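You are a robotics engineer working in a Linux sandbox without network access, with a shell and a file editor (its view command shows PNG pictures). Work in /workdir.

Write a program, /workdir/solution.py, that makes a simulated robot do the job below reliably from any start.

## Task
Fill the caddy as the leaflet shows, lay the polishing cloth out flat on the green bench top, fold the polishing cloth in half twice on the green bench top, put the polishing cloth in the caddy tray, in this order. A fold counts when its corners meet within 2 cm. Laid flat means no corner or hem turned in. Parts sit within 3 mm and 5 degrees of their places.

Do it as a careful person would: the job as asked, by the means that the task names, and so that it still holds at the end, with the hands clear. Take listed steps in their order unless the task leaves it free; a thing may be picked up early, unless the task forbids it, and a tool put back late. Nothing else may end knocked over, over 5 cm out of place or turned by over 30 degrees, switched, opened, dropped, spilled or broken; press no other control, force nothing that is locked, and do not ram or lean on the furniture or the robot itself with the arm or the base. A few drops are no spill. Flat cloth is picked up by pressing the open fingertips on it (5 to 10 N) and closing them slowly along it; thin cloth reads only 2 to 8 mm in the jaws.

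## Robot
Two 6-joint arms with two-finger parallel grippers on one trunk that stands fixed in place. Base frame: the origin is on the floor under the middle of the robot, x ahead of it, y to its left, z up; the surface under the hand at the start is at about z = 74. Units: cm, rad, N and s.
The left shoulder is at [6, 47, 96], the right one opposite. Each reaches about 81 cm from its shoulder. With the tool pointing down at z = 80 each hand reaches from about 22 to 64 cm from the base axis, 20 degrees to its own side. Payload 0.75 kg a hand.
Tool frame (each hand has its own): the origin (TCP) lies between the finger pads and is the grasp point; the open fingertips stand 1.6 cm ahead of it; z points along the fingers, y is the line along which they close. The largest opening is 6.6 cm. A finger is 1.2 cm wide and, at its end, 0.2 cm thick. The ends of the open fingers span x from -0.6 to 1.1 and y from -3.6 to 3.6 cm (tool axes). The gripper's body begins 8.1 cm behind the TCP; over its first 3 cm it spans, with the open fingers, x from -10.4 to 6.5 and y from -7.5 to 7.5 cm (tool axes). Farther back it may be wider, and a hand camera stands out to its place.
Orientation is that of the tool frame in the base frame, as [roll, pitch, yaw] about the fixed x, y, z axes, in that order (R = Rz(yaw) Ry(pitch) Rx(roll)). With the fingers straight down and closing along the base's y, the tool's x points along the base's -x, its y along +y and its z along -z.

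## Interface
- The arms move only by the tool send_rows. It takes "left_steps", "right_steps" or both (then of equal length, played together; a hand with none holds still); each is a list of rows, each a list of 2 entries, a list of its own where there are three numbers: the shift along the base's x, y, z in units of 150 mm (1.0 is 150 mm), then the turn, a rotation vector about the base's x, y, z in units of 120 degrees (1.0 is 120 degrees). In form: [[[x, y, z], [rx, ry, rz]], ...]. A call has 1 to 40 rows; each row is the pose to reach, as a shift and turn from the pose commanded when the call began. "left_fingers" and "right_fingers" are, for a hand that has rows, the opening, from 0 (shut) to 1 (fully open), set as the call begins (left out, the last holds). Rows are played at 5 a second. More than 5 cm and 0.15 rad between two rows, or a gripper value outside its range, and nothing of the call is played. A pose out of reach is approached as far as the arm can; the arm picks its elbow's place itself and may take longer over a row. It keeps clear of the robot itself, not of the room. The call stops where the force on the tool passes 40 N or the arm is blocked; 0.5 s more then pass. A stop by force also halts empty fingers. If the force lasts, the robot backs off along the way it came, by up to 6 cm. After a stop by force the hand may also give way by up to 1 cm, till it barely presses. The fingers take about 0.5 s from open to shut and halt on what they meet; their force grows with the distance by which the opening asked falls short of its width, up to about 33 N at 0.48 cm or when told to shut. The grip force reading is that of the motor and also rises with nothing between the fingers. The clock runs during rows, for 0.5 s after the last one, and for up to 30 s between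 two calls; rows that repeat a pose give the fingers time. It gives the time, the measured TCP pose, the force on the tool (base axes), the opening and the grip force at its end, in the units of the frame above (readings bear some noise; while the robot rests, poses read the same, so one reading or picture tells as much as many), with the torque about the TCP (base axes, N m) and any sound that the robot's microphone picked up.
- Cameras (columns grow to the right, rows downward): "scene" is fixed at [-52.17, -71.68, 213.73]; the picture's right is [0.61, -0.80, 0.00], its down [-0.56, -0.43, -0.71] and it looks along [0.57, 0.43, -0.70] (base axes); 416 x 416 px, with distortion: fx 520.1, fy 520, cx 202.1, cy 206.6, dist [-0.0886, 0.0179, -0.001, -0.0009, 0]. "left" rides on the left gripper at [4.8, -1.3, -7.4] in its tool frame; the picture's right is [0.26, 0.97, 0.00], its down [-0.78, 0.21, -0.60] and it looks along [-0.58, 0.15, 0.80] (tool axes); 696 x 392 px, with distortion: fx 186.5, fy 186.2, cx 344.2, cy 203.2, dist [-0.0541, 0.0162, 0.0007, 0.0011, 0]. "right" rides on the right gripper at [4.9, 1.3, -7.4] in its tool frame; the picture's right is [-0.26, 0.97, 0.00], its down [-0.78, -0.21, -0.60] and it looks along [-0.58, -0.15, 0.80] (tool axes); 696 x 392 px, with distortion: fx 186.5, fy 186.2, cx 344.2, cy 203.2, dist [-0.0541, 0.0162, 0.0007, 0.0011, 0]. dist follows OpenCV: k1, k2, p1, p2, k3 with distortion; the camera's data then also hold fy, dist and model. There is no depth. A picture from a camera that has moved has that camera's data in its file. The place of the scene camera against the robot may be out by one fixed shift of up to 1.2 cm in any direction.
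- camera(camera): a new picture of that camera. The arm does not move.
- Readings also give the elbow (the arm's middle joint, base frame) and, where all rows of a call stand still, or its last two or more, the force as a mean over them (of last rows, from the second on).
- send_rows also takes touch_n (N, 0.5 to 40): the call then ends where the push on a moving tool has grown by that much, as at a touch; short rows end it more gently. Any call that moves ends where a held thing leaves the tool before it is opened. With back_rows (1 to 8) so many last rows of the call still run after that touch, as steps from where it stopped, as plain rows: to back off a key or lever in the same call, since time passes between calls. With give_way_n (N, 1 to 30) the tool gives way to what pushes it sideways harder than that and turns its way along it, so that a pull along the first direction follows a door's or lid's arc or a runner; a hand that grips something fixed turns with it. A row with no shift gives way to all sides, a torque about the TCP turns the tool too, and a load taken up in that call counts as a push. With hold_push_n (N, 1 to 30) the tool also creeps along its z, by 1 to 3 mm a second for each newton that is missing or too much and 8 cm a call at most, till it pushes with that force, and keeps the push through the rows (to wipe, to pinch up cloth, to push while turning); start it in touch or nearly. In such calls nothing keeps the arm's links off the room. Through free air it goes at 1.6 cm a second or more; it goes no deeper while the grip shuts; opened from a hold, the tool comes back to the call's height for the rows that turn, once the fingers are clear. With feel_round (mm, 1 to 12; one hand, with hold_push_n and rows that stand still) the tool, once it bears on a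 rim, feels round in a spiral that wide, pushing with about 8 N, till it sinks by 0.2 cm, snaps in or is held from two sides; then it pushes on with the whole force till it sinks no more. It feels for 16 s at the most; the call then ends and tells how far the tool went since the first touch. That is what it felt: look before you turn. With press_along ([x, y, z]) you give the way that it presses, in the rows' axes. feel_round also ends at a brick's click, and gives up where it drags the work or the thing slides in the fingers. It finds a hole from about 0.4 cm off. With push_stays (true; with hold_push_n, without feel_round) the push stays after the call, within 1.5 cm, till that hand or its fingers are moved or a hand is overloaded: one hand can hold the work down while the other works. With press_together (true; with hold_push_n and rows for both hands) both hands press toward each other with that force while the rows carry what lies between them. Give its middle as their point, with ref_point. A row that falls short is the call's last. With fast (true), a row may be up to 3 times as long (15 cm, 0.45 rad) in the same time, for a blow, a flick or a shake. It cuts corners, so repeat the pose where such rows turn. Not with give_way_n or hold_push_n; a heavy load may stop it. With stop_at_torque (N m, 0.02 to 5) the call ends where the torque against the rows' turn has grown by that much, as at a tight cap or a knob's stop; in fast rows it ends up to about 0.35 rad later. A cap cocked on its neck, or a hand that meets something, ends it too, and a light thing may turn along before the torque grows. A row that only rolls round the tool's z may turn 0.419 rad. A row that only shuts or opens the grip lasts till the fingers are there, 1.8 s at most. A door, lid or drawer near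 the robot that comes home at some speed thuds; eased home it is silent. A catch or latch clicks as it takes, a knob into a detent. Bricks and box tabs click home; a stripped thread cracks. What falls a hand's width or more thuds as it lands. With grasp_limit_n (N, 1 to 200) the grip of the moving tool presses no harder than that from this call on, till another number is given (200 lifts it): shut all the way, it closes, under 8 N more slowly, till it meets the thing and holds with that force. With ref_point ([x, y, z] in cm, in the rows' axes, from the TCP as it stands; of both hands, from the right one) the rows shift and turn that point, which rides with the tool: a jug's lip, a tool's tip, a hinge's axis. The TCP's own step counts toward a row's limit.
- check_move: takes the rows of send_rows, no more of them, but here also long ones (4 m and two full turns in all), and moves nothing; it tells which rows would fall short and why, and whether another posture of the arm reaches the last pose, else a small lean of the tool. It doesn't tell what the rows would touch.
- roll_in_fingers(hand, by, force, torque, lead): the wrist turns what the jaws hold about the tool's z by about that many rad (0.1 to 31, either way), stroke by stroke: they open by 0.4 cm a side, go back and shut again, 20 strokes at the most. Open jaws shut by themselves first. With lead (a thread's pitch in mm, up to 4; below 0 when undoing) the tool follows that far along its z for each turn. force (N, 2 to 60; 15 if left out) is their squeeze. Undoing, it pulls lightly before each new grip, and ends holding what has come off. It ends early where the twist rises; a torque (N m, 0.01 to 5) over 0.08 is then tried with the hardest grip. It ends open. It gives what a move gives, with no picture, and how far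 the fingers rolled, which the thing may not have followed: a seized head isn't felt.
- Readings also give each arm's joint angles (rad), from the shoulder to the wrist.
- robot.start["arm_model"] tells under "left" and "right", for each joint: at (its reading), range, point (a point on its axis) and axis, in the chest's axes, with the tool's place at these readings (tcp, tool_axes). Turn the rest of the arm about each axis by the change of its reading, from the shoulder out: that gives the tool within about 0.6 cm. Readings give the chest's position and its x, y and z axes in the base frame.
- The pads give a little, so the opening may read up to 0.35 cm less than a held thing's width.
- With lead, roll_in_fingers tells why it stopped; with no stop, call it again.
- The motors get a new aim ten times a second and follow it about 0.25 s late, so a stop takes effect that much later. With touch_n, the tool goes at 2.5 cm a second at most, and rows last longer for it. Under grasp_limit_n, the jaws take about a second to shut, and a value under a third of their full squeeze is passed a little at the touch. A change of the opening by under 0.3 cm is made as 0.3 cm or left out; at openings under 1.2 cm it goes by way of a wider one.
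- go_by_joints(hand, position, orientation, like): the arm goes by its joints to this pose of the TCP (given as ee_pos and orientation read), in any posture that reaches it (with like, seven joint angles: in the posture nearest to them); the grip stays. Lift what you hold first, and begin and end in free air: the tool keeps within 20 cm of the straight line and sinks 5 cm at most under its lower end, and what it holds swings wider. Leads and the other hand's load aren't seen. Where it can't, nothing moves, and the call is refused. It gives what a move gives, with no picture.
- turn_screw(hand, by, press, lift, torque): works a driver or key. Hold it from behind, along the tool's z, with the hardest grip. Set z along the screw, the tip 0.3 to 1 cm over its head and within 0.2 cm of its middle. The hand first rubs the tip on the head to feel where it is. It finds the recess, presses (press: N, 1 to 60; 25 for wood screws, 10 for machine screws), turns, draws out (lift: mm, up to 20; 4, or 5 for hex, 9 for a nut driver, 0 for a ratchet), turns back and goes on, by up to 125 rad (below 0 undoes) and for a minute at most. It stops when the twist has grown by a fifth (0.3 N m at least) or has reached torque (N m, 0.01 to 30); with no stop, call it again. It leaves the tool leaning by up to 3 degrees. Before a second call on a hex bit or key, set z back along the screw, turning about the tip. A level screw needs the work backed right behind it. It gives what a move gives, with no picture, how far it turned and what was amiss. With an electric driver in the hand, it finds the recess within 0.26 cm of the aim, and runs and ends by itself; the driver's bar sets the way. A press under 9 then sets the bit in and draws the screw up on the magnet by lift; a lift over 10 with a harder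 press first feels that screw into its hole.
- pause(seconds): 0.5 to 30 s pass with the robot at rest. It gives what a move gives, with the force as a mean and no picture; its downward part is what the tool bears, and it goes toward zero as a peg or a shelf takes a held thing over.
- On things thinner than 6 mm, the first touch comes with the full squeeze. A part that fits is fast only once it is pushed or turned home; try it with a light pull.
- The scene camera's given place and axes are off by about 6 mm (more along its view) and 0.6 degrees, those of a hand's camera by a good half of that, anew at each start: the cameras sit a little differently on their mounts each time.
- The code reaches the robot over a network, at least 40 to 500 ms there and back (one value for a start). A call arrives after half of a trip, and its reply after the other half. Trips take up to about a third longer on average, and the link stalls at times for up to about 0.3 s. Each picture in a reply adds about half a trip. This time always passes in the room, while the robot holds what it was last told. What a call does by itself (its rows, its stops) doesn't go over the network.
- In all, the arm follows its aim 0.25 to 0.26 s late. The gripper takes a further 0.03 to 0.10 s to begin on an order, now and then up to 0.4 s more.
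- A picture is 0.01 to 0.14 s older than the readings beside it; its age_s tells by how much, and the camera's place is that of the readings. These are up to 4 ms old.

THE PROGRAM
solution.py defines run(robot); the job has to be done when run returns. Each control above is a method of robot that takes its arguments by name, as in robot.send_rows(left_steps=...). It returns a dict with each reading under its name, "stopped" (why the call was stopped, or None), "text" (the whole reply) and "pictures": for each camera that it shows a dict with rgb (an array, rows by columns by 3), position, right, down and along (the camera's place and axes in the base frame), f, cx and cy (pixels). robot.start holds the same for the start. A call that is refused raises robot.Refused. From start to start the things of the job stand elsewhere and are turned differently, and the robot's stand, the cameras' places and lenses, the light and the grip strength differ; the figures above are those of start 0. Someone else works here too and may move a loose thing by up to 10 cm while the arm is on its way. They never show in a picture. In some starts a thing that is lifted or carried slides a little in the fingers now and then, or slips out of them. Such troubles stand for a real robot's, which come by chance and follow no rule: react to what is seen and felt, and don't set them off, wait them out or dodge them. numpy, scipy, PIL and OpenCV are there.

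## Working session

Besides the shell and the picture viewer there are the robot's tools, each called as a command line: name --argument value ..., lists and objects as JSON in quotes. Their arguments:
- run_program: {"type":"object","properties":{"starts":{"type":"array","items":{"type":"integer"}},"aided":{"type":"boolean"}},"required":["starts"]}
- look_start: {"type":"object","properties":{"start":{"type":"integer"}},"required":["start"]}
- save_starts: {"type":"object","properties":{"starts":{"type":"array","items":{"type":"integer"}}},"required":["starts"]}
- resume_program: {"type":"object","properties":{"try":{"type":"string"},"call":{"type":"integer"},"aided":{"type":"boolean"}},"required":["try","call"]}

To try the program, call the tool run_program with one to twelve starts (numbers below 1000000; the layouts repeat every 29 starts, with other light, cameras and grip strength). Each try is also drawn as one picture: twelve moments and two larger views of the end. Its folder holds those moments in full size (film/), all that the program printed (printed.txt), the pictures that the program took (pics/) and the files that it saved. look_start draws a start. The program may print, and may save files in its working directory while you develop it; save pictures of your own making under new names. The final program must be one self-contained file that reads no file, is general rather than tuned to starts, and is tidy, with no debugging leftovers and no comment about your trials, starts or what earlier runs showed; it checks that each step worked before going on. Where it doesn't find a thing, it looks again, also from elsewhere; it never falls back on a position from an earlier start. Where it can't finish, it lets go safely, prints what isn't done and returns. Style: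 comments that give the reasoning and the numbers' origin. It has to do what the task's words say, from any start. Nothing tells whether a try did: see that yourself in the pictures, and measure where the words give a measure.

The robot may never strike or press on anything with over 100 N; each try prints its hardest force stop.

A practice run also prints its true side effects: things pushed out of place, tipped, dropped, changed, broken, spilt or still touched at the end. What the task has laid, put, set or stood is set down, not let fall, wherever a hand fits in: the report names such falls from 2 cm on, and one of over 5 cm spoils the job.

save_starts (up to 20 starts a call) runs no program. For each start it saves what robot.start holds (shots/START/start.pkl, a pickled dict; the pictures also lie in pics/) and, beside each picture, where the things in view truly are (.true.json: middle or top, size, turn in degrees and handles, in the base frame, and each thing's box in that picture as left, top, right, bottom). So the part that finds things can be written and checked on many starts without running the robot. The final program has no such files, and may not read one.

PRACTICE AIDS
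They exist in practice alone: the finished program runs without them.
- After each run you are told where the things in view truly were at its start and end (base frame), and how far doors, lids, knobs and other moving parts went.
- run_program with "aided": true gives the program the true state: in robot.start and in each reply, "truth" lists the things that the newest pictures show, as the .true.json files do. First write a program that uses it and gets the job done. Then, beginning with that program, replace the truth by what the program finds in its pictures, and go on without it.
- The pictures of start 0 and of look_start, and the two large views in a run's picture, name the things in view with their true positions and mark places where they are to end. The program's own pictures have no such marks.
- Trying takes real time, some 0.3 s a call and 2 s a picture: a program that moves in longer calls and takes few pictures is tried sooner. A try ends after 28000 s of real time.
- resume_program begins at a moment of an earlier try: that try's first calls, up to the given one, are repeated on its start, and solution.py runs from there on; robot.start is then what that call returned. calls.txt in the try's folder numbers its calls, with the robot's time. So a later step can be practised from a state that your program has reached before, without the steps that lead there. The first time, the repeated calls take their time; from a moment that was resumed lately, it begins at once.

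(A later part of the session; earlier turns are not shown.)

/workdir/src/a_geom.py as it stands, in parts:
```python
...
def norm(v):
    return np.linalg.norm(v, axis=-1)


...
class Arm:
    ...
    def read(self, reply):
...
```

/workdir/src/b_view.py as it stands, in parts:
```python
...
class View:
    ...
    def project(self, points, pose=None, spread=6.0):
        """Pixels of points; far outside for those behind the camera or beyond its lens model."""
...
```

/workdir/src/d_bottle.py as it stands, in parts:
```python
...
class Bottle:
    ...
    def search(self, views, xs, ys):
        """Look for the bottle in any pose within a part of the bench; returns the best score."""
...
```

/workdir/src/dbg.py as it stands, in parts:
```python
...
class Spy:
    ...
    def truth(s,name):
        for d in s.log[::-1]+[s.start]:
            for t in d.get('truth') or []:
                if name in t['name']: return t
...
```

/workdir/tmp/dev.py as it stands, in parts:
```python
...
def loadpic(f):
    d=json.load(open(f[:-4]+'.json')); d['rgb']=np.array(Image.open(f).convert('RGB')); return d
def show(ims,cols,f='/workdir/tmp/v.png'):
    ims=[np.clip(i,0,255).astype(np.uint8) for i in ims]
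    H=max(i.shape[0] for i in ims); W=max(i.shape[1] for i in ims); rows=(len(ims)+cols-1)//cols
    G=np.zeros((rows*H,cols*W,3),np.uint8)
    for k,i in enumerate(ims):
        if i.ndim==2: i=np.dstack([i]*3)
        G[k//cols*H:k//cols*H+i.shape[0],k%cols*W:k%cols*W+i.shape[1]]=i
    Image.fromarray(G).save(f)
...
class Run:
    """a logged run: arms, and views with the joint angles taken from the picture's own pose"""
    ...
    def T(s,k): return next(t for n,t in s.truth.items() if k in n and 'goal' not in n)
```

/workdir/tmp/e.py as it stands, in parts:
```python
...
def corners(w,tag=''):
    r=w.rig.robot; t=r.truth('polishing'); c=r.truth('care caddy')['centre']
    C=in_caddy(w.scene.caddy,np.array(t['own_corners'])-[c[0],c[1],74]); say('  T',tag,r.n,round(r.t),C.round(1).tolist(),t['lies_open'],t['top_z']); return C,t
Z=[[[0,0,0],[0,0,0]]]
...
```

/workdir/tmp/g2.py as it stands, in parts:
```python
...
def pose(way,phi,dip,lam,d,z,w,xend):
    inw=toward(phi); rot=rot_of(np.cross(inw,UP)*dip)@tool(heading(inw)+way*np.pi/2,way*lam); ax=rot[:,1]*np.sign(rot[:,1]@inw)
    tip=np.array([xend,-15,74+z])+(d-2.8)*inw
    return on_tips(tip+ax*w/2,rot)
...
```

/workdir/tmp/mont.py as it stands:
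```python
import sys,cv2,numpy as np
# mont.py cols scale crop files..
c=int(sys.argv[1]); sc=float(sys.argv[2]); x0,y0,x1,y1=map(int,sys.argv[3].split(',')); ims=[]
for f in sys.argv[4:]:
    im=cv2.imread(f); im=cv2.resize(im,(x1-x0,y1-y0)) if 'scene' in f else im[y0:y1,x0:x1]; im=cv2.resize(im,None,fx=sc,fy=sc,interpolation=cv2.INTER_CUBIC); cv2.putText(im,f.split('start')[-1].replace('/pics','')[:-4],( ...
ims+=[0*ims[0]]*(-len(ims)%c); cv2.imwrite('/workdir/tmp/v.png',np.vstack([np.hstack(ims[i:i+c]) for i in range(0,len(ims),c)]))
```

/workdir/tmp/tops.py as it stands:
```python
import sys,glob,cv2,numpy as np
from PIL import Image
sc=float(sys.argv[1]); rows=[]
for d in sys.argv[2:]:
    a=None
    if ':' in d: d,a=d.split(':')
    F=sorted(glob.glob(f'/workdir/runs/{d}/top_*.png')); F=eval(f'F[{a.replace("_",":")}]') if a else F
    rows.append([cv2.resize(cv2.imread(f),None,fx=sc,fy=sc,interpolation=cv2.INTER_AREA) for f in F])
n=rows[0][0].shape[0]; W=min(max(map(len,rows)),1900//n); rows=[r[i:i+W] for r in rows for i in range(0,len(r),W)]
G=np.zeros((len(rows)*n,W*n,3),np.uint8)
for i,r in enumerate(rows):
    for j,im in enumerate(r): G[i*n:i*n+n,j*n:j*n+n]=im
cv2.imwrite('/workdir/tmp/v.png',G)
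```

```bash
cd /workdir; cat src/a_geom.py
```

```text
import re
from contextlib import suppress
from itertools import product

import cv2
import numpy as np
from scipy.ndimage import gaussian_filter, gaussian_filter1d
from scipy.optimize import least_squares
from scipy.spatial.transform import Rotation

# Lengths are in cm and angles in rad unless a name or a comment says degrees.

BENCH_Z = 74.0                        # the bench top, from the robot's description
UP = np.array([0.0, 0.0, 1.0])


class Trouble(Exception):
    """A step that could not be done, with the reason."""


# ---------------------------------------------------------------- geometry

def rot_x(a):
    c, s = np.cos(a), np.sin(a)
    return np.array([[1, 0, 0], [0, c, -s], [0, s, c]])


def rot_y(a):
    c, s = np.cos(a), np.sin(a)
    return np.array([[c, 0, s], [0, 1, 0], [-s, 0, c]])


def rot_z(a):
    c, s = np.cos(a), np.sin(a)
    return np.array([[c, -s, 0], [s, c, 0], [0, 0, 1]])


def rot_of(vector):
    return cv2.Rodrigues(np.asarray(vector, float))[0]


def vector_of(rot):
    return Rotation.from_matrix(rot).as_rotvec()


def wrap(a, period=2 * np.pi):
    return (a + period / 2) % period - period / 2


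def norm(v):
    return np.linalg.norm(v, axis=-1)


def unit(v):
    v = np.asarray(v, float)
    return v / (norm(v)[..., None] + 1e-12)


def heading(v):
    return np.arctan2(v[1], v[0])


def flat(angle):
    """The level unit vector with this heading."""
    return np.array([np.cos(angle), np.sin(angle), 0.0])


def at_height(p, z):
    return np.array([p[0], p[1], z], float)


def turn_onto(a, b):
    """The least rotation that takes the unit vector a to b."""
    return rot_of(unit(np.cross(a, b)) * np.arctan2(norm(np.cross(a, b)), a @ b))


def frame_of(axis):
    """A rotation that takes the upward direction to the axis and keeps y level."""
    return rot_z(heading(axis)) @ rot_y(np.arccos(np.clip(axis[2], -1, 1)))


def tool(yaw, tilt=0.0, roll=0.0):
    """Fingers down, raised by tilt toward the heading yaw, then rolled about themselves.

    Without roll the jaws close level and across that heading, and the camera is behind them.
    """
    return rot_z(yaw) @ rot_y(-tilt) @ np.diag([-1.0, 1.0, -1.0]) @ rot_z(roll)


def aimed(target, distance, yaw, tilt, roll=0.0):
    """The tool pose that points at the target, which the camera then sees clear of the fingers."""
    rot = tool(yaw, np.radians(tilt), np.radians(roll))
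    return np.asarray(target, float) - rot[:, 2] * distance, rot


def lifted(pose, height):
    return pose[0] + UP * height, pose[1]


def blend(a, b, t):
    """The pose (position, rotation) a share t of the way from a to b."""
    return a[0] + (b[0] - a[0]) * t, rot_of(vector_of(b[1] @ a[1].T) * t) @ a[1]


def short_rows(first, rows):
    """Rows of one pose for each hand, cut to the 5 cm and 0.15 rad that a row may be long."""
    out = []
    for before, row in zip([first, *rows], rows):
        count = 1 + max(int(max(norm(b[0] - a[0]) / 4.9, norm(vector_of(b[1] @ a[1].T)) / 0.147))
                        for a, b in zip(before, row))
        out += [[blend(a, b, (k + 1) / count) for a, b in zip(before, row)] for k in range(count)]
    return out


def given_pose(picture):
    """A camera's position and axes (right, down, along) as its picture gives them."""
    axes = np.array([picture["right"], picture["down"], picture["along"]], float).T
    return np.array(picture["position"], float), Rotation.from_matrix(axes).as_matrix()


def eased(count):
    """Shares of a way for count rows: slow at both ends, so the soft joints don't overshoot."""
    speed = np.minimum(1.0, np.minimum(np.arange(1, count + 1) / 2, np.arange(count, 0, -1) / 3))
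    return np.cumsum(speed) / speed.sum()


# ---------------------------------------------------------------- arms

# Link lengths as robot.start["arm_model"] gives them.
UPPER_ARM = np.array([5.955, 0.0, 30.0])
FOREARM, WRIST_TO_TCP = 30.0, 20.0
LINK_TO_TOOL = np.array([[0.0, 0.0, 1.0], [0.0, 1.0, 0.0], [-1.0, 0.0, 0.0]])
TIP = 1.6                             # the fingertips stand this far ahead of the TCP
MAX_OPENING = 6.6
# Half the width of each joint's friction band: how far the command must lead before it moves.
FRICTION = np.radians([0.11, 0.9, 0.43, 0.15, 0.15, 0.12])


class Arm:
    """One arm: its kinematics, its state and the corrections found for its readings."""

    def __init__(self, name, start):
        self.name = name
        self.side = 1.0 if name == "left" else -1.0
        model = start["arm_model"][name]
        self.shoulder = np.array(start["chest position"]) + model["point"][1]
        self.limits = np.delete(np.array(model["range"]), 2, axis=0)    # the third is a dummy
        self.offsets = np.zeros(6)    # true joint angles less the read ones
        self.mount = np.zeros(6)      # shift and turn of the camera on its mount (tool axes)
        self.friction = FRICTION.copy()
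        self.lead = np.zeros(6)       # the side of its friction band on which each joint rests
        self.read(start)
        self.command = self.forward(self.q)
        self.goal = self.pose
        (p, rot), (eye, axes) = self.pose, given_pose(start["pictures"][name])
        self.eye = (rot.T @ (eye - p), rot.T @ axes)      # the camera's given place on the tool

    def links(self, q):
        """Elbow, wrist, TCP and the tool's rotation at the joint angles q."""
        turn = -self.side
        rot = rot_z(turn * q[0]) @ rot_y(q[1])
        elbow = self.shoulder + rot @ UPPER_ARM
        rot = rot @ rot_y(q[2] - np.pi / 2)
        wrist = elbow + rot[:, 0] * FOREARM
        rot = rot @ rot_x(turn * q[3]) @ rot_y(q[4]) @ rot_x(turn * q[5])
        return elbow, wrist, wrist + rot[:, 0] * WRIST_TO_TCP, rot @ LINK_TO_TOOL

    def forward(self, q):
        return self.links(q)[2:]

    def camera(self, q):
        """The true pose of the hand's camera at the joint readings q."""
        p, rot = self.forward(q + self.offsets)
        return p + rot @ (self.eye[0] + self.mount[:3]), rot @ rot_of(self.mount[3:]) @ self.eye[1]

    def inverse(self, pose, like=None):
        """Joint angles for a pose, elbow up and the wrist nearest to like; None out of reach."""
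        turn = -self.side
        w = pose[0] - pose[1][:, 2] * WRIST_TO_TCP - self.shoulder
        out, upper = np.hypot(w[0], w[1]), norm(UPPER_ARM)
        cosine = (upper ** 2 + w @ w - FOREARM ** 2) / (2 * upper * norm(w))
        if abs(cosine) > 1:
            return None
        rise = np.arctan2(w[2], out) + np.arccos(cosine)
        fore = np.arctan2(w[2] - upper * np.sin(rise), out - upper * np.cos(rise))
        q1 = np.pi / 2 - np.arctan2(UPPER_ARM[0], UPPER_ARM[2]) - rise
        m = (rot_z(heading(w)) @ rot_y(-fore)).T @ pose[1] @ LINK_TO_TOOL.T
        q = np.array([turn * heading(w), q1, np.pi / 2 - fore - q1,
                      turn * np.arctan2(m[1, 0], -m[2, 0]), np.arccos(np.clip(m[0, 0], -1, 1)),
                      turn * np.arctan2(m[0, 1], m[0, 2])])
        flipped = np.r_[q[:3], wrap(q[3] + np.pi), -q[4], wrap(q[5] + np.pi)]
        if like is None:              # the forearm rolled as little as possible
            return q if abs(q[3]) <= np.pi / 2 else flipped
        return min((q, flipped), key=lambda c: np.abs(c - like).sum())

    def within_limits(self, q):
        """Whether joint angles keep 1 cm from the stretched arm, and a margin to the limits."""
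        return q[2] > 0.55 and np.all(q > self.limits[:, 0] + 0.1) and np.all(q < self.limits[:, 1] - 0.1)

    def reaches(self, pose, like=None):
        q = self.inverse(pose, like)
        return q is not None and self.within_limits(q)

    def read(self, reply):
        value = lambda key: reply[self.name + "_" + key]
        self.q = np.delete(np.array(value("joint angles")), 2)
        # The pose is read more finely than the angles are, so the angles are refined from it.
        fine = self.inverse((np.array(value("ee_pos")),
                             Rotation.from_euler("xyz", value("orientation")).as_matrix()), self.q)
        if fine is not None and np.abs(fine - self.q).max() < 0.006:
            self.q = fine
        self.width = value("gripper_width")
        self.grip = value("grip_force")
        self.force = np.array(value("force"))

    @property
    def angles(self):
        return self.q + self.offsets

    @property
    def pose(self):
        """Where the tool truly is, as far as the calibration knows."""
        return self.forward(self.angles)

    def bearing(self, point):
        return heading(point - self.shoulder)

    def line(self, *poses, speed=15.0):
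        """Joint angles, one set a row, for straight moves through the poses at speed cm/s."""
        poses = [self.goal, *poses]
        spans = [max(norm(b[0] - a[0]) / (speed / 5), norm(vector_of(b[1] @ a[1].T)) / 0.11, 1e-6)
                 for a, b in zip(poses, poses[1:])]
        ends = np.r_[0, np.cumsum(spans)]
        path = []
        for t in eased(int(np.ceil(ends[-1] + 1.5)) if ends[-1] > 0.3 else 1) * ends[-1]:
            i = min(np.searchsorted(ends, t, "right"), len(spans)) - 1
            path.append(blend(poses[i], poses[i + 1], (t - ends[i]) / spans[i]))
        return self.follow(path)

    def follow(self, poses):
        path, q = [], self.angles
        for pose in poses:
            q = self.inverse(pose, q)
            if q is None:
                raise Trouble(f"the {self.name} hand can't reach {np.round(pose[0])}")
            path.append(q)
        return path

    def swing(self, *poses, speed=18.0):
        """Like line, but straight in the joints: safe through the wrist's singular posture."""
        qs = [self.angles] + [self.inverse(pose) for pose in poses]
        if any(q is None for q in qs):
            raise Trouble(f"the {self.name} hand can't reach {np.round(poses[-1][0])}")
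        dense = np.vstack([np.linspace(a, b, 20)[:-1] for a, b in zip(qs, qs[1:])] + [qs[-1]])
        way = [self.forward(q) for q in dense]
        ends = np.r_[0, np.cumsum([max(norm(b[0] - a[0]) / (speed / 5), np.abs(dq).max() / 0.2,
                                       norm(vector_of(b[1] @ a[1].T)) / 0.11, 1e-6)
                                   for a, b, dq in zip(way, way[1:], np.diff(dense, axis=0))])]
        shares = eased(int(np.ceil(ends[-1] + 1.5))) * ends[-1]
        return list(np.array([np.interp(shares, ends, column) for column in dense.T]).T)

    def commands(self, path):
        """The poses to command for a path: each joint is led by its friction band."""
        out, before = [], self.angles
        for q in path:
            moving = np.abs(q - before) > 4e-4
            self.lead = np.where(moving, np.sign(q - before), self.lead)
            before = np.where(moving, q, before)
            out.append(self.forward(q - self.offsets + self.friction * self.lead))
        return out

    def resync(self):
        """Take the command to be what it must be if the arm rests freely where it is read."""
        self.command = self.forward(self.q + self.friction * self.lead)


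class Rig:
    """The robot's calls, in true poses."""

    def __init__(self, robot):
        self.robot = robot
        self.left, self.right = Arm("left", robot.start), Arm("right", robot.start)
        self.arms = (self.left, self.right)

    def send(self, **options):
        """Send rows, take in the readings and return the reply."""
        try:
            reply = self.robot.send_rows(**options)
        except self.robot.Refused as refusal:
            raise Trouble(f"the robot refused a move: {refusal}") from refusal
        for arm in self.arms:
            arm.read(reply)
        return reply

    def play(self, paths, opening=None, hold=0, free=True, **options):
        """Play {arm: path} together and return why the robot stopped, or None.

        opening is {arm: cm}; hold repeats the last row; free=False says that the hand may
        lean on something, so that where it rests tells nothing about its command.
        """
        count, columns = max(len(path) for path in paths.values()), []
        for arm, path in paths.items():
            path = np.array([arm.angles, *path])
            shares = np.linspace(0, len(path) - 1, count + 1)[1:]
            path = np.array([np.interp(shares, np.arange(len(path)), c) for c in path.T]).T
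            columns.append(arm.commands(path))
            arm.goal = arm.forward(path[-1])
        rows = list(zip(*columns))
        rows += rows[-1:] * hold
        for arm, cm in (opening or {}).items():
            options[arm.name + "_fingers"] = float(np.clip(cm / MAX_OPENING, 0, 1))
        stopped, shortfalls = None, 0
        while rows and not stopped:
            rows = short_rows([arm.command for arm in paths], rows)
            for arm, chunk in zip(paths, zip(*rows[:40])):
                (p0, rot0), arm.command = arm.command, chunk[-1]
                options[arm.name + "_steps"] = [
                    [((p - p0) / 15).tolist(), (vector_of(rot @ rot0.T) / np.radians(120)).tolist()]
                    for p, rot in chunk]
            reply = self.send(**options)
            # Near the straight wrist a row may fall short, which ends its call; the way is taken
            # up from there.
            stopped, short = reply["stopped"], re.search(r"out of reach.*?row (\d+)", reply["text"])
            rows = rows[int(short[1]) if short else 40:]
            if short:
                say("  short", self.robot.n, reply["text"][short.end():].split("\n")[0], [a.q for a in paths])
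                shortfalls += 1
                stopped = stopped or ("out of reach" if shortfalls > 3 or not rows else None)
                for arm in paths:
                    arm.resync()
        for arm in paths:
            if free or stopped:
                arm.resync()
            if stopped:
                arm.goal = arm.pose
        return stopped

    def look(self, arm=None):
        """A new picture from an arm's camera, or from the scene camera."""
        name = arm.name if arm else "scene"
        return View(self.robot.camera(camera=name)["pictures"][name], arm)

    def move(self, arm, *poses, speed=15.0, opening=None, **options):
        return self.play({arm: arm.line(*poses, speed=speed)},
                         None if opening is None else {arm: opening}, **options)

    def swing(self, arm, *poses, speed=18.0, opening=None, **options):
        return self.play({arm: arm.swing(*poses, speed=speed)},
                         None if opening is None else {arm: opening}, **options)

    def jaws(self, arm, opening, rows=3):
        """Open or shut the jaws with the command left as it is."""
        self.send(**{arm.name + "_steps": [[[0, 0, 0], [0, 0, 0]]] * rows,
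                     arm.name + "_fingers": float(np.clip(opening / MAX_OPENING, 0, 1))})

    def settle(self, arm, pose, tolerance=0.1, tries=4):
        """Correct the last millimetres, in free air, till the tool is at the pose."""
        for _ in range(tries):
            now = arm.pose
            if norm(now[0] - pose[0]) + 8 * norm(vector_of(now[1] @ pose[1].T)) < tolerance:
                break
            before, aim, lead = arm.angles, arm.follow([pose])[0], arm.lead
            aim = np.where(np.abs(aim - before) > 0.001, aim, before)
            if self.play({arm: [aim]}, hold=1):
                break
            # A joint that turned round and went too far has less friction than was thought.
            over = (arm.angles - aim) * arm.lead * (arm.lead == -lead)
            arm.friction = np.clip(arm.friction - 0.3 * over, 0.2 * FRICTION, 1.4 * FRICTION)
            arm.resync()
        arm.goal = pose

    def shut(self, arm):
        """Shut the jaws and wait till they have come to rest."""
        self.jaws(arm, 0)
        for _ in range(8):
            before = arm.width
            self.jaws(arm, 0, rows=2)
            if before - arm.width < 0.03 and arm.grip > 6:
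                break
```

```bash
cd /workdir/tmp; python3 - <<'E'
from dev import *
import re
ims=[]
for s in (540,541,547,550):
    R=Run(f'058_start{s}')
    L=open(f'/workdir/runs/058_start{s}/log.txt').read()
    m=re.search(r'LOOK fold_again (\d+) .*?T(\[\[.*?\]\])',L); n=int(m.group(1))
    V_=[v for v in R.views if v.n>n and v.name=='left'][1:]
    print(s,n,[(v.n,v.name) for v in V_])
    for v in [V_[k] for k in (1,2,-1)]:
        t=next(t for k,t in v.truth.items() if 'polishing' in k); T=np.array(t['own_corners'])
        p=v.project(T.mean(0)[None],spread=3.0)[0]; print(v.n,p,v.pose[0])
        im=loadpic(v.file)['rgb']; k=3.5
        M=np.array([[k,0,260-k*p[0]],[0,k,180-k*p[1]]])
        o=cv2.warpAffine(im,M,(520,360),flags=cv2.INTER_CUBIC); cv2.putText(o,f'{s} {v.n} {v.name}',(3,14),0,.5,(255,255,255)); ims.append(o)
show(ims,3)
E
```

```text
540 278 [(283, 'left'), (293, 'left'), (295, 'left'), (307, 'left')]
293 [203.45 156.62] [36.54 -6.66 82.33]
295 [237.06 155.74] [35.91 -5.93 84.85]
307 [200.82 200.06] [ 34.15  23.84 106.51]
541 247 [(252, 'left'), (260, 'left'), (262, 'left'), (264, 'left'), (269, 'left')]
260 [203.31 131.5 ] [39.69 -4.87 81.07]
262 [211.1  149.44] [38.55 -4.82 82.92]
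269 [304.1  151.46] [ 34.62  24.05 106.92]
547 195 [(200, 'left'), (209, 'left'), (211, 'left'), (213, 'left'), (218, 'left')]
209 [220.5  128.37] [39.19 -5.15 82.27]
211 [242.66 139.16] [36.91 -5.71 84.63]
218 [330.02 142.58] [ 33.68  23.27 106.81]
550 207 [(212, 'left'), (220, 'left'), (222, 'left'), (224, 'left'), (229, 'left')]
220 [226.94 134.55] [38.75 -5.95 81.03]
222 [246.48 144.88] [37.48 -6.58 83.88]
229 [321.39 143.35] [ 34.06  23.32 106.71]
```

View /workdir/tmp/v.png

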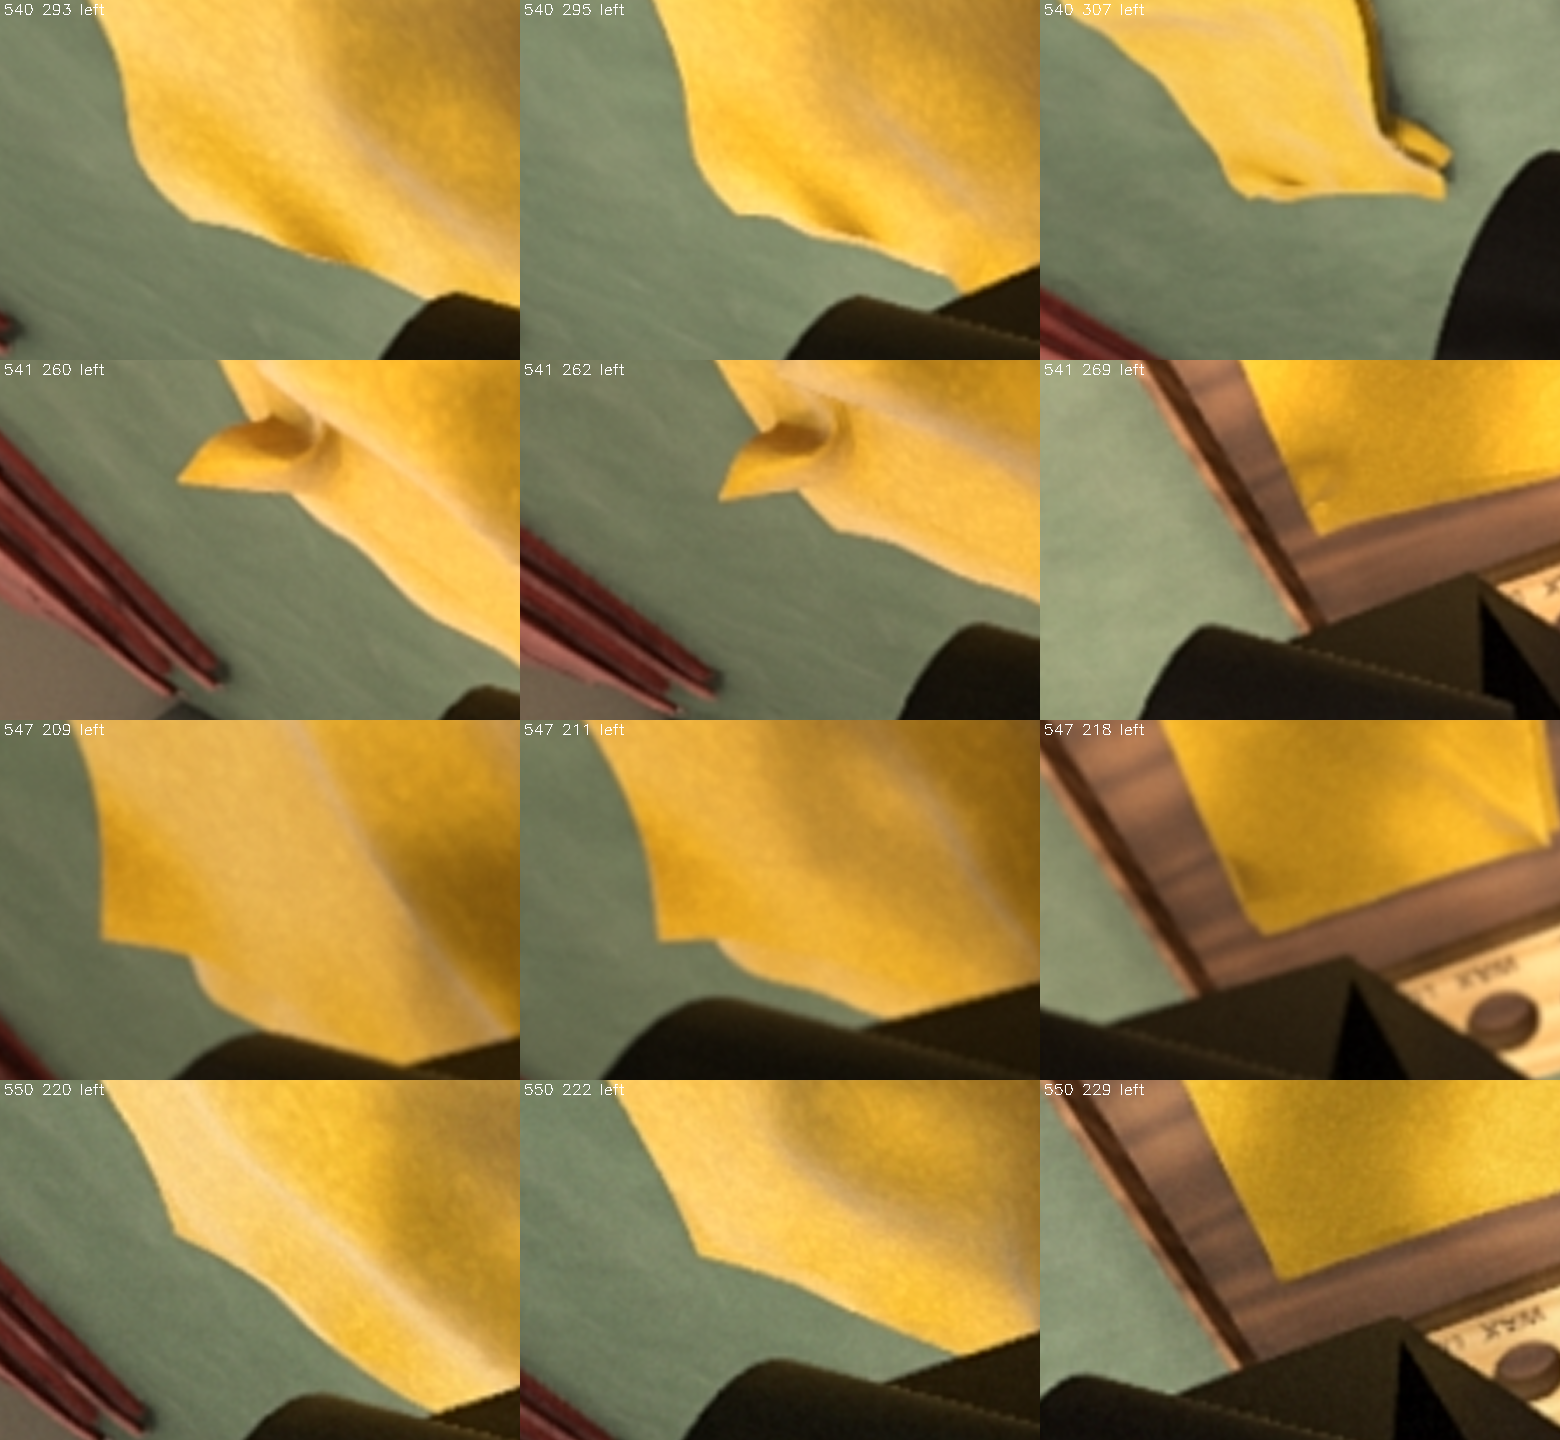

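```bash
cd /workdir/tmp; python3 - <<'E'
import re,glob,numpy as np
np.set_printoptions(suppress=True,precision=1,linewidth=200)
for tag in('fold_once','fold_again'):
  print(tag)
  for f in sorted(glob.glob('/workdir/runs/05[678]_*/log.txt')):
    for m in re.finditer(r'LOOK '+tag+r' (\d+) \S+ (\d) (\S+) (\[.*?\]) (\S+) T(\[\[.*?\]\]) open \S+ top (\S+)',open(f).read()):
        T=np.array(eval(m[6])); d=np.linalg.norm(T[:,None]-T,axis=2); d2=np.linalg.norm((T[:,None]-T)[...,:2],axis=2)
        if tag=='fold_once':
            o=np.argsort(T[:,0]); s=f'{d[o[0],o[1]]:.1f} {d[o[2],o[3]]:.1f}'
        else: s=f'{d.max():.1f}/{d2.max():.1f} z{T[:,2].max()}'
        print(f.split('/')[3].replace('start',''),s,m[3],m[4],m[5],m[7])
E
for s in 542 551 543; do grep -B9 "LOOK fold_once" ../runs/058_start$s/log.txt | grep -E "LOOK|sighted|up |laid|shut" | cut -c1-200;  grep -B1 "^FLAT" ../runs/058_start$s/log.txt | head -1| cut -c1-200; done; python3 tops.py 0.9 058_start542:-2_ 058_start551:-2_ 058_start543:5_7; python3 mont.py 2 0.8 0,0,696,392 ../runs/058_start549/pics/305_right.png ../runs/058_start547/pics/219_right.png ../runs/058_start549/pics/302_right.png ../runs/058_start547/pics/221_right.png; cp v.png v2.png; python3 tops.py 0.9 058_start542:-2_ 058_start551:-2_ 058_start543:5_7
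```

```text
fold_once
056_516 1.2 0.8 0.52 [31.63, 15.95, 32.54, 15.88] 0.33 75.4
056_518 0.4 0.6 0.52 [32.02, 15.82, 31.97, 15.58] 0.35 75.3
056_520 0.6 0.9 0.51 [31.56, 15.65, 31.95, 15.6] 0.36 75.5
056_521 0.4 0.2 0.52 [31.92, 15.72, 32.26, 15.8] 0.44 74.9
056_523 0.3 1.0 0.51 [31.74, 15.94, 31.97, 15.47] 0.44 75.5
056_524 0.5 2.4 0.52 [32.08, 15.76, 32.39, 15.57] 0.46 75.5
056_525 0.7 0.9 0.52 [32.06, 16.0, 32.13, 15.75] 0.29 75.4
056_526 0.4 0.8 0.52 [31.98, 15.65, 32.29, 15.73] 0.36 75.4
057_504 1.0 0.8 0.52 [31.76, 15.73, 32.53, 15.71] 0.42 75.2
057_513 0.6 0.6 0.52 [32.0, 15.68, 32.2, 15.98] 0.43 75.4
057_518 0.9 0.4 0.52 [31.94, 15.81, 31.96, 15.55] 0.42 75.7
057_524 1.0 1.0 0.52 [32.01, 15.82, 32.0, 15.85] 0.36 75.7
057_526 0.9 0.7 0.52 [32.07, 15.8, 32.4, 15.92] 0.47 76.0
058_540 1.1 0.4 0.52 [32.35, 15.93, 31.7, 15.65] 0.32 75.3
058_541 0.7 0.7 0.52 [31.88, 15.76, 32.17, 15.65] 0.48 75.1
058_542 2.1 3.7 0.52 [32.17, 15.88, 32.88, 15.64] 1.14 75.5
058_543 0.4 3.1 0.5 [31.91, 16.02, 31.5, 14.75] 0.49 75.8
058_546 0.4 1.3 0.51 [31.92, 15.89, 31.56, 15.39] 0.49 75.6
058_547 0.4 0.7 0.52 [31.89, 16.01, 31.89, 15.9] 0.47 75.4
058_549 0.4 0.7 0.52 [31.86, 15.74, 31.79, 15.88] 0.3 75.2
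058_550 0.8 0.7 0.52 [31.74, 15.88, 32.24, 15.72] 0.57 75.4
058_551 3.5 1.5 0.53 [31.99, 16.26, 33.92, 15.62] 1.86 75.6
fold_again
056_516 2.3/2.3 z0.6 0.27 [15.59, 15.62, 16.27, 18.19] 1.21 75.8
056_521 2.7/2.2 z1.7 0.27 [15.7, 15.72, 15.85, 17.91] 1.75 76.1
056_523 14.0/13.9 z1.6 0.26 [15.31, 15.83, 16.35, 16.06] 1.31 76.2
056_524 10.4/10.4 z0.7 0.3 [16.41, 20.94, 20.65, 14.5] 4.64 76.3
056_526 3.7/3.6 z1.1 0.27 [16.44, 15.77, 15.76, 18.23] 2.32 76.6
057_504 5.4/5.4 z3.2 0.28 [15.11, 16.01, 18.12, 17.88] 2.8 77.2
057_513 1.6/0.8 z1.6 0.26 [15.6, 16.01, 15.88, 15.75] 0.53 76.0
057_518 4.8/4.2 z2.5 0.25 [16.25, 15.61, 14.08, 16.96] 2.08 78.0
057_524 2.3/1.9 z1.5 0.26 [16.82, 15.9, 15.63, 16.51] 2.55 77.3
057_526 2.4/2.0 z2.0 0.26 [15.6, 15.78, 15.71, 15.93] 0.4 76.0
058_540 2.5/1.5 z2.1 0.26 [15.68, 15.8, 15.67, 16.13] 1.06 76.2
058_541 5.4/4.4 z3.3 0.25 [15.82, 15.84, 15.52, 15.64] 0.72 77.3
058_543 3.4/3.0 z2.1 0.25 [15.94, 15.81, 14.87, 15.55] 0.4 77.0
058_546 3.6/3.6 z0.4 0.27 [16.76, 16.29, 16.53, 15.55] 0.49 76.5
058_547 3.1/2.5 z2.4 0.26 [15.84, 16.05, 15.95, 16.14] 0.8 76.5
058_549 3.3/3.0 z1.6 0.27 [15.65, 16.0, 15.67, 17.65] 0.7 76.5
058_550 1.4/1.3 z0.9 0.26 [15.74, 15.9, 16.09, 16.29] 0.48 75.9
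  sighted left 184 [0.4, -0.4] [0.4, -0.2] 0.0 [0.8999999761581421, 0.949999988079071] [43.33, -1.92, 74.2] 16.04
  shut [[[0.33, -0.34, -0.12], 0.23, 32.8], [[0.11, 0.04, 0.42], 0.72, 4.1]]
  up [0.23, 0.25] 457.9 T[[30.3,-0.4,0.3],[30.3,-32.3,0.2],[54.9,-33.2,0.7],[57.1,-1.8,0.2]] open 0.85 top 76.4
  laid T[[24.3,-15.8,0.6],[54.7,-24.7,0.3],[57.5,-21.6,0.1],[26.3,-16.5,0.1]] open 0.48 top 77.3
LOOK fold_once 199 483.0 1 0.52 [32.17, 15.88, 32.88, 15.64] 1.14 T[[24.6,-15.3,0.5],[54.8,-24.9,0.1],[57.4,-22.2,0.1],[26.5,-16.2,0.1]] open 0.51 top 75.5
LOOK lay_flat 180 432.8 3 1.0 [30.52, 31.74, 31.7, 31.39] 0.41 T[[29.1,-0.0,0.3],[28.6,-31.8,0.3],[60.1,-32.3,0.6],[59.4,-1.1,0.2]] open 0.98 top 75.1
  sighted left 229 [0.4, 0.0] [0.2, 0.0] 0.0 [0.9300000071525574, 0.9300000071525574] [44.34, 2.28, 74.2] 8.02
  shut [[[0.3, -0.32, -0.17], 0.24, 33.3], [[0.02, 0.03, -0.02], 0.29, 6.7]]
  up [0.22, 0.27] 556.4 T[[55.9,4.8,0.1],[57.7,-26.8,0.1],[30.4,-28.1,0.1],[31.1,3.5,0.1]] open 0.85 top 76.8
  laid T[[22.9,-11.5,0.1],[52.1,-24.5,0.4],[53.3,-25.3,0.1],[23.8,-14.9,0.1]] open 0.48 top 77.7
LOOK fold_once 246 579.9 1 0.53 [31.99, 16.26, 33.92, 15.62] 1.86 T[[23.0,-11.4,0.1],[52.0,-24.6,0.4],[53.2,-25.4,0.1],[23.8,-14.8,0.1]] open 0.52 top 75.6
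LOOK lay_flat 225 529.4 3 1.0 [31.41, 31.62, 31.3, 30.99] 0.52 T[[59.8,3.9,0.1],[60.2,-27.4,0.1],[29.1,-28.1,0.1],[29.0,3.3,0.1]] open 0.98 top 74.9
  shut [[[0.12, -0.04, -0.15], 0.61, 3.0], [[0.25, 0.13, 0.35], 0.26, 20.8]]
  up [0.23, 0.26] 464.6 T[[29.8,3.4,0.1],[57.9,4.2,0.1],[58.2,-27.2,0.4],[31.1,-27.9,0.1]] open 0.88 top 76.5
  laid T[[23.5,-15.4,0.4],[23.3,-15.5,0.1],[53.8,-22.3,0.1],[52.6,-25.4,0.1]] open 0.47 top 77.3
LOOK fold_once 206 490.9 2 0.5 [31.91, 16.02, 31.5, 14.75] 0.49 T[[23.5,-15.4,0.4],[23.3,-15.5,0.1],[53.6,-22.5,0.1],[52.5,-25.4,0.1]] open 0.5 top 75.8
LOOK lay_flat 185 438.1 3 0.99 [31.55, 31.1, 30.98, 31.18] 0.79 T[[28.6,3.6,0.1],[59.5,4.1,0.1],[60.3,-27.1,0.5],[29.2,-27.6,0.1]] open 0.98 top 75.1
```

View /workdir/tmp/v.png

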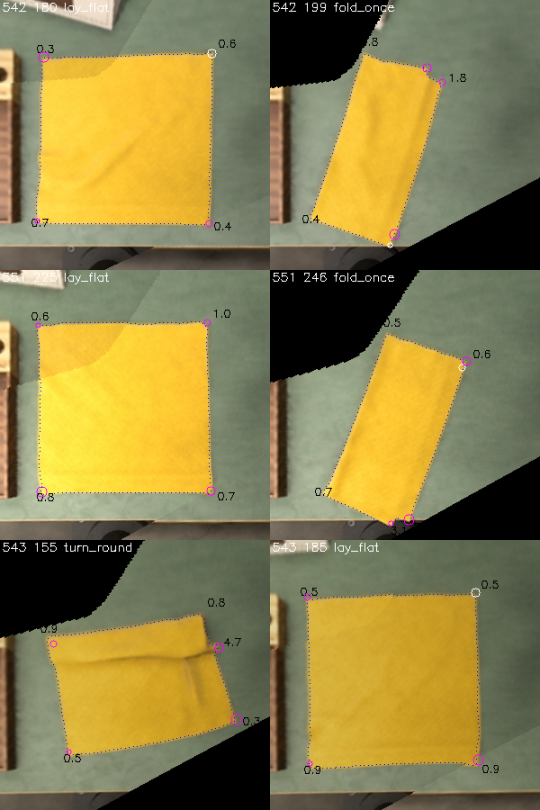

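View /workdir/tmp/v2.png

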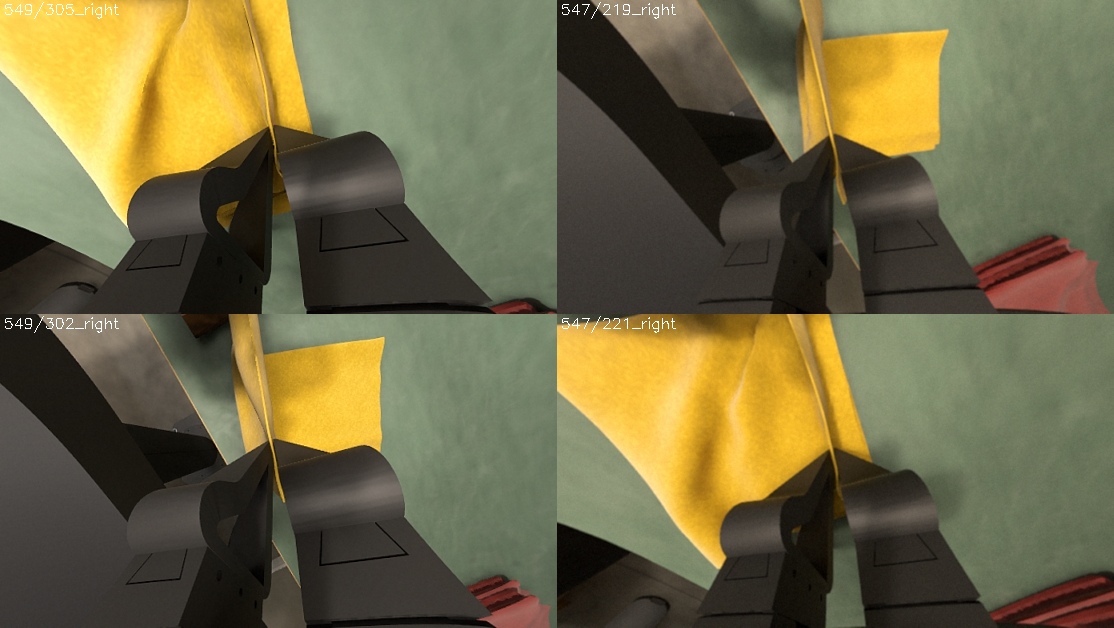

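```bash
cd /workdir; sed -n 1,146p src/e_scene.py | grep -n -A42 "def clearance" | head -75; grep -n -A22 "def posture_cost" src/f_plan.py; grep -n -A14 "def hand_balls" src/*.py | cut -d- -f3-; head -3 runs/058_start547/calls.txt | cut -c1-200; wc -l runs/058_start547/calls.txt; sed -n 192,199p runs/058_start547/calls.txt | cut -c1-150; cat tmp/sub.py; cat build.sh
```

```text
103:    def clearance(self, poses, balls, skip=None):
104-        """For each tool pose, the least gap between the balls that ride on it and the scene."""
105-        points = np.array([p + balls[:, :3] @ rot.T for p, rot in poses])
106-        return (self.distance(points, skip) - balls[:, 3]).min(1)
107-
108-    def uncovered(self, view, but):
109-        """1 for the pixels that show neither the fingers nor a known bottle other than but."""
110-        mask = view.free.copy()
111-        for bottle in self.known(but):
112-            pixels = view.project(bottle.rims())
113-            if pixels.min() > -9e3:
114-                cv2.fillConvexPoly(mask, cv2.convexHull(pixels.astype(np.int32)), 0)
115-        return mask
116-
117-    @staticmethod
118-    def raised(arm, pose, height):
119-        """The pose so much higher, and nearer as far as need be: higher up the arm reaches less far."""
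120-        p = pose[0] + UP * height
121-        for _ in range(15):
122-            if arm.reaches((p, pose[1])):
123-                break
124-            p = p - flat(arm.bearing(p))
125-        return p, pose[1]
126-
127-    def route(self, arm, goal, balls, skip=None):
128-        """Poses that lead the arm to the goal clear of things: straight if so, else over them."""
129-        ends = min(self.clearance([arm.pose, goal], balls, skip).min(), 1.5)
130-        best = (-np.inf, [goal])
131-        for first, last in ((0, 0), (0, 4), (4, 0), (4, 4), (9, 4), (4, 9), (9, 9), (14, 9), (14, 14), (19, 19)):
132-            poses = [self.raised(arm, pose, height)
133-                     for pose, height in ((arm.pose, first), (goal, last)) if height] + [goal]
134-            try:
135-                path = np.array([arm.angles] + arm.swing(*poses, speed=8))
136-            except Trouble:
137-                continue
138-            gaps = self.clearance([arm.forward(q) for q in path], balls, skip)
139-            # Near the ends the gap can't be wider than it is there; on the way it should be 2 cm.
140-            way = np.array([arm.forward(q)[0] for q in path])
141-            away = np.minimum(norm(way - way[0]), norm(way - way[-1]))
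142-            short = (gaps - np.minimum(2.0, ends - 0.25 + 0.3 * away)).min()
143-            if short >= 0:
144-                return poses
145-            best = max(best, (short, poses), key=lambda b: b[0])
28:def posture_cost(arm, pose, rise, bend=0.35, roll=2.7):
29-    """How awkward it is to come down on a pose from so high above it; infinite if it can't be done.
30-
31-    The wrist must stay bent, as straightened it is singular and the arm can't follow a line.
32-    """
33-    cost = 0.0
34-    for at in (pose, lifted(pose, rise)):
35-        q = arm.inverse(at)
36-        if q is None or q[4] < bend or not arm.within_limits(q) or abs(q[5]) > roll:
37-            return np.inf
38-        cost = max(cost, 2 * max(0.7 - q[4], 0) + 2 * max(0.75 - q[2], 0) + 0.1 * abs(q[3]) + 0.05 * abs(q[5]))
39-    return cost
40-
41-
42-class Planner:
43-    """Chooses how to take a bottle and where to put it.
44-
45-    Only a nearly end-on grip lets the camera watch the base go into its hole. A bottle that
46-    can't be taken so is first stood up in a free place, or, failing that, laid down there.
47-    """
48-
49-    def __init__(self, arm, scene):
50-        self.arm, self.scene = arm, scene
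src/e_scene.py:9:def hand_balls(opening):
    """The hand as balls in tool axes: rows of x, y, z and radius."""
    balls = []
    for z in (TIP, 0.8, 0.0, -1.0, -2.2, -3.5, -5.0, -6.5):        # the fingers' wedges
        back = TIP - z
        xs = np.linspace(-0.6 - 0.195 * back, min(0.9 + 0.3 * back, 2.9), 3)
        balls += [(x, side * (opening / 2 + y), z, 0.0) for x in xs for side in (1, -1)
                  for y in (0.0, min(0.25 + 0.37 * back, 2.6))]
    # Within the spans that the robot's description gives, the body is a cross: the fingers' rail,
    # and a bar from the motor's housing to the camera. Behind it is the wrist.
    balls += [(x, y, -8.7, 1.0) for x in np.linspace(-9.8, 5.9, 9) for y in np.linspace(-6.9, 6.9, 8)
              if abs(x) < 4 or abs(y) < 3]
    balls += [(x, y, z, 1.0) for x, half in ((-10.2, 3), (-3, 6.9), (3, 6.9)) for y in np.linspace(-half, half, 4)
              for z in (-11, -13.5)]
    balls += [(5.8, y, -7.0, 1.2) for y in (-3.0, -1.0, 1.0, 3.0)]
1 4.4 s send_rows
2 7.2 s send_rows
3 7.6 s camera
219 runs/058_start547/calls.txt
192 447.4 s send_rows
193 452.9 s send_rows
194 459.7 s send_rows
195 460.0 s camera
196 464.0 s send_rows
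197 467.2 s send_rows
198 467.6 s camera
199 471.4 s send_rows
def sub(f,a,b,n=1):
    f='/workdir/src/'+f; s=open(f).read(); assert s.count(a)>=1,(f,a); open(f,'w').write(s.replace(a,b) if n==0 else s.replace(a,b,n))
#!/bin/sh
cat src/[a-z]_*.py src/dbg.py "$1" > solution.py && python3 -m py_compile solution.py && (python3 -m pyflakes solution.py 2>/dev/null | head)
```

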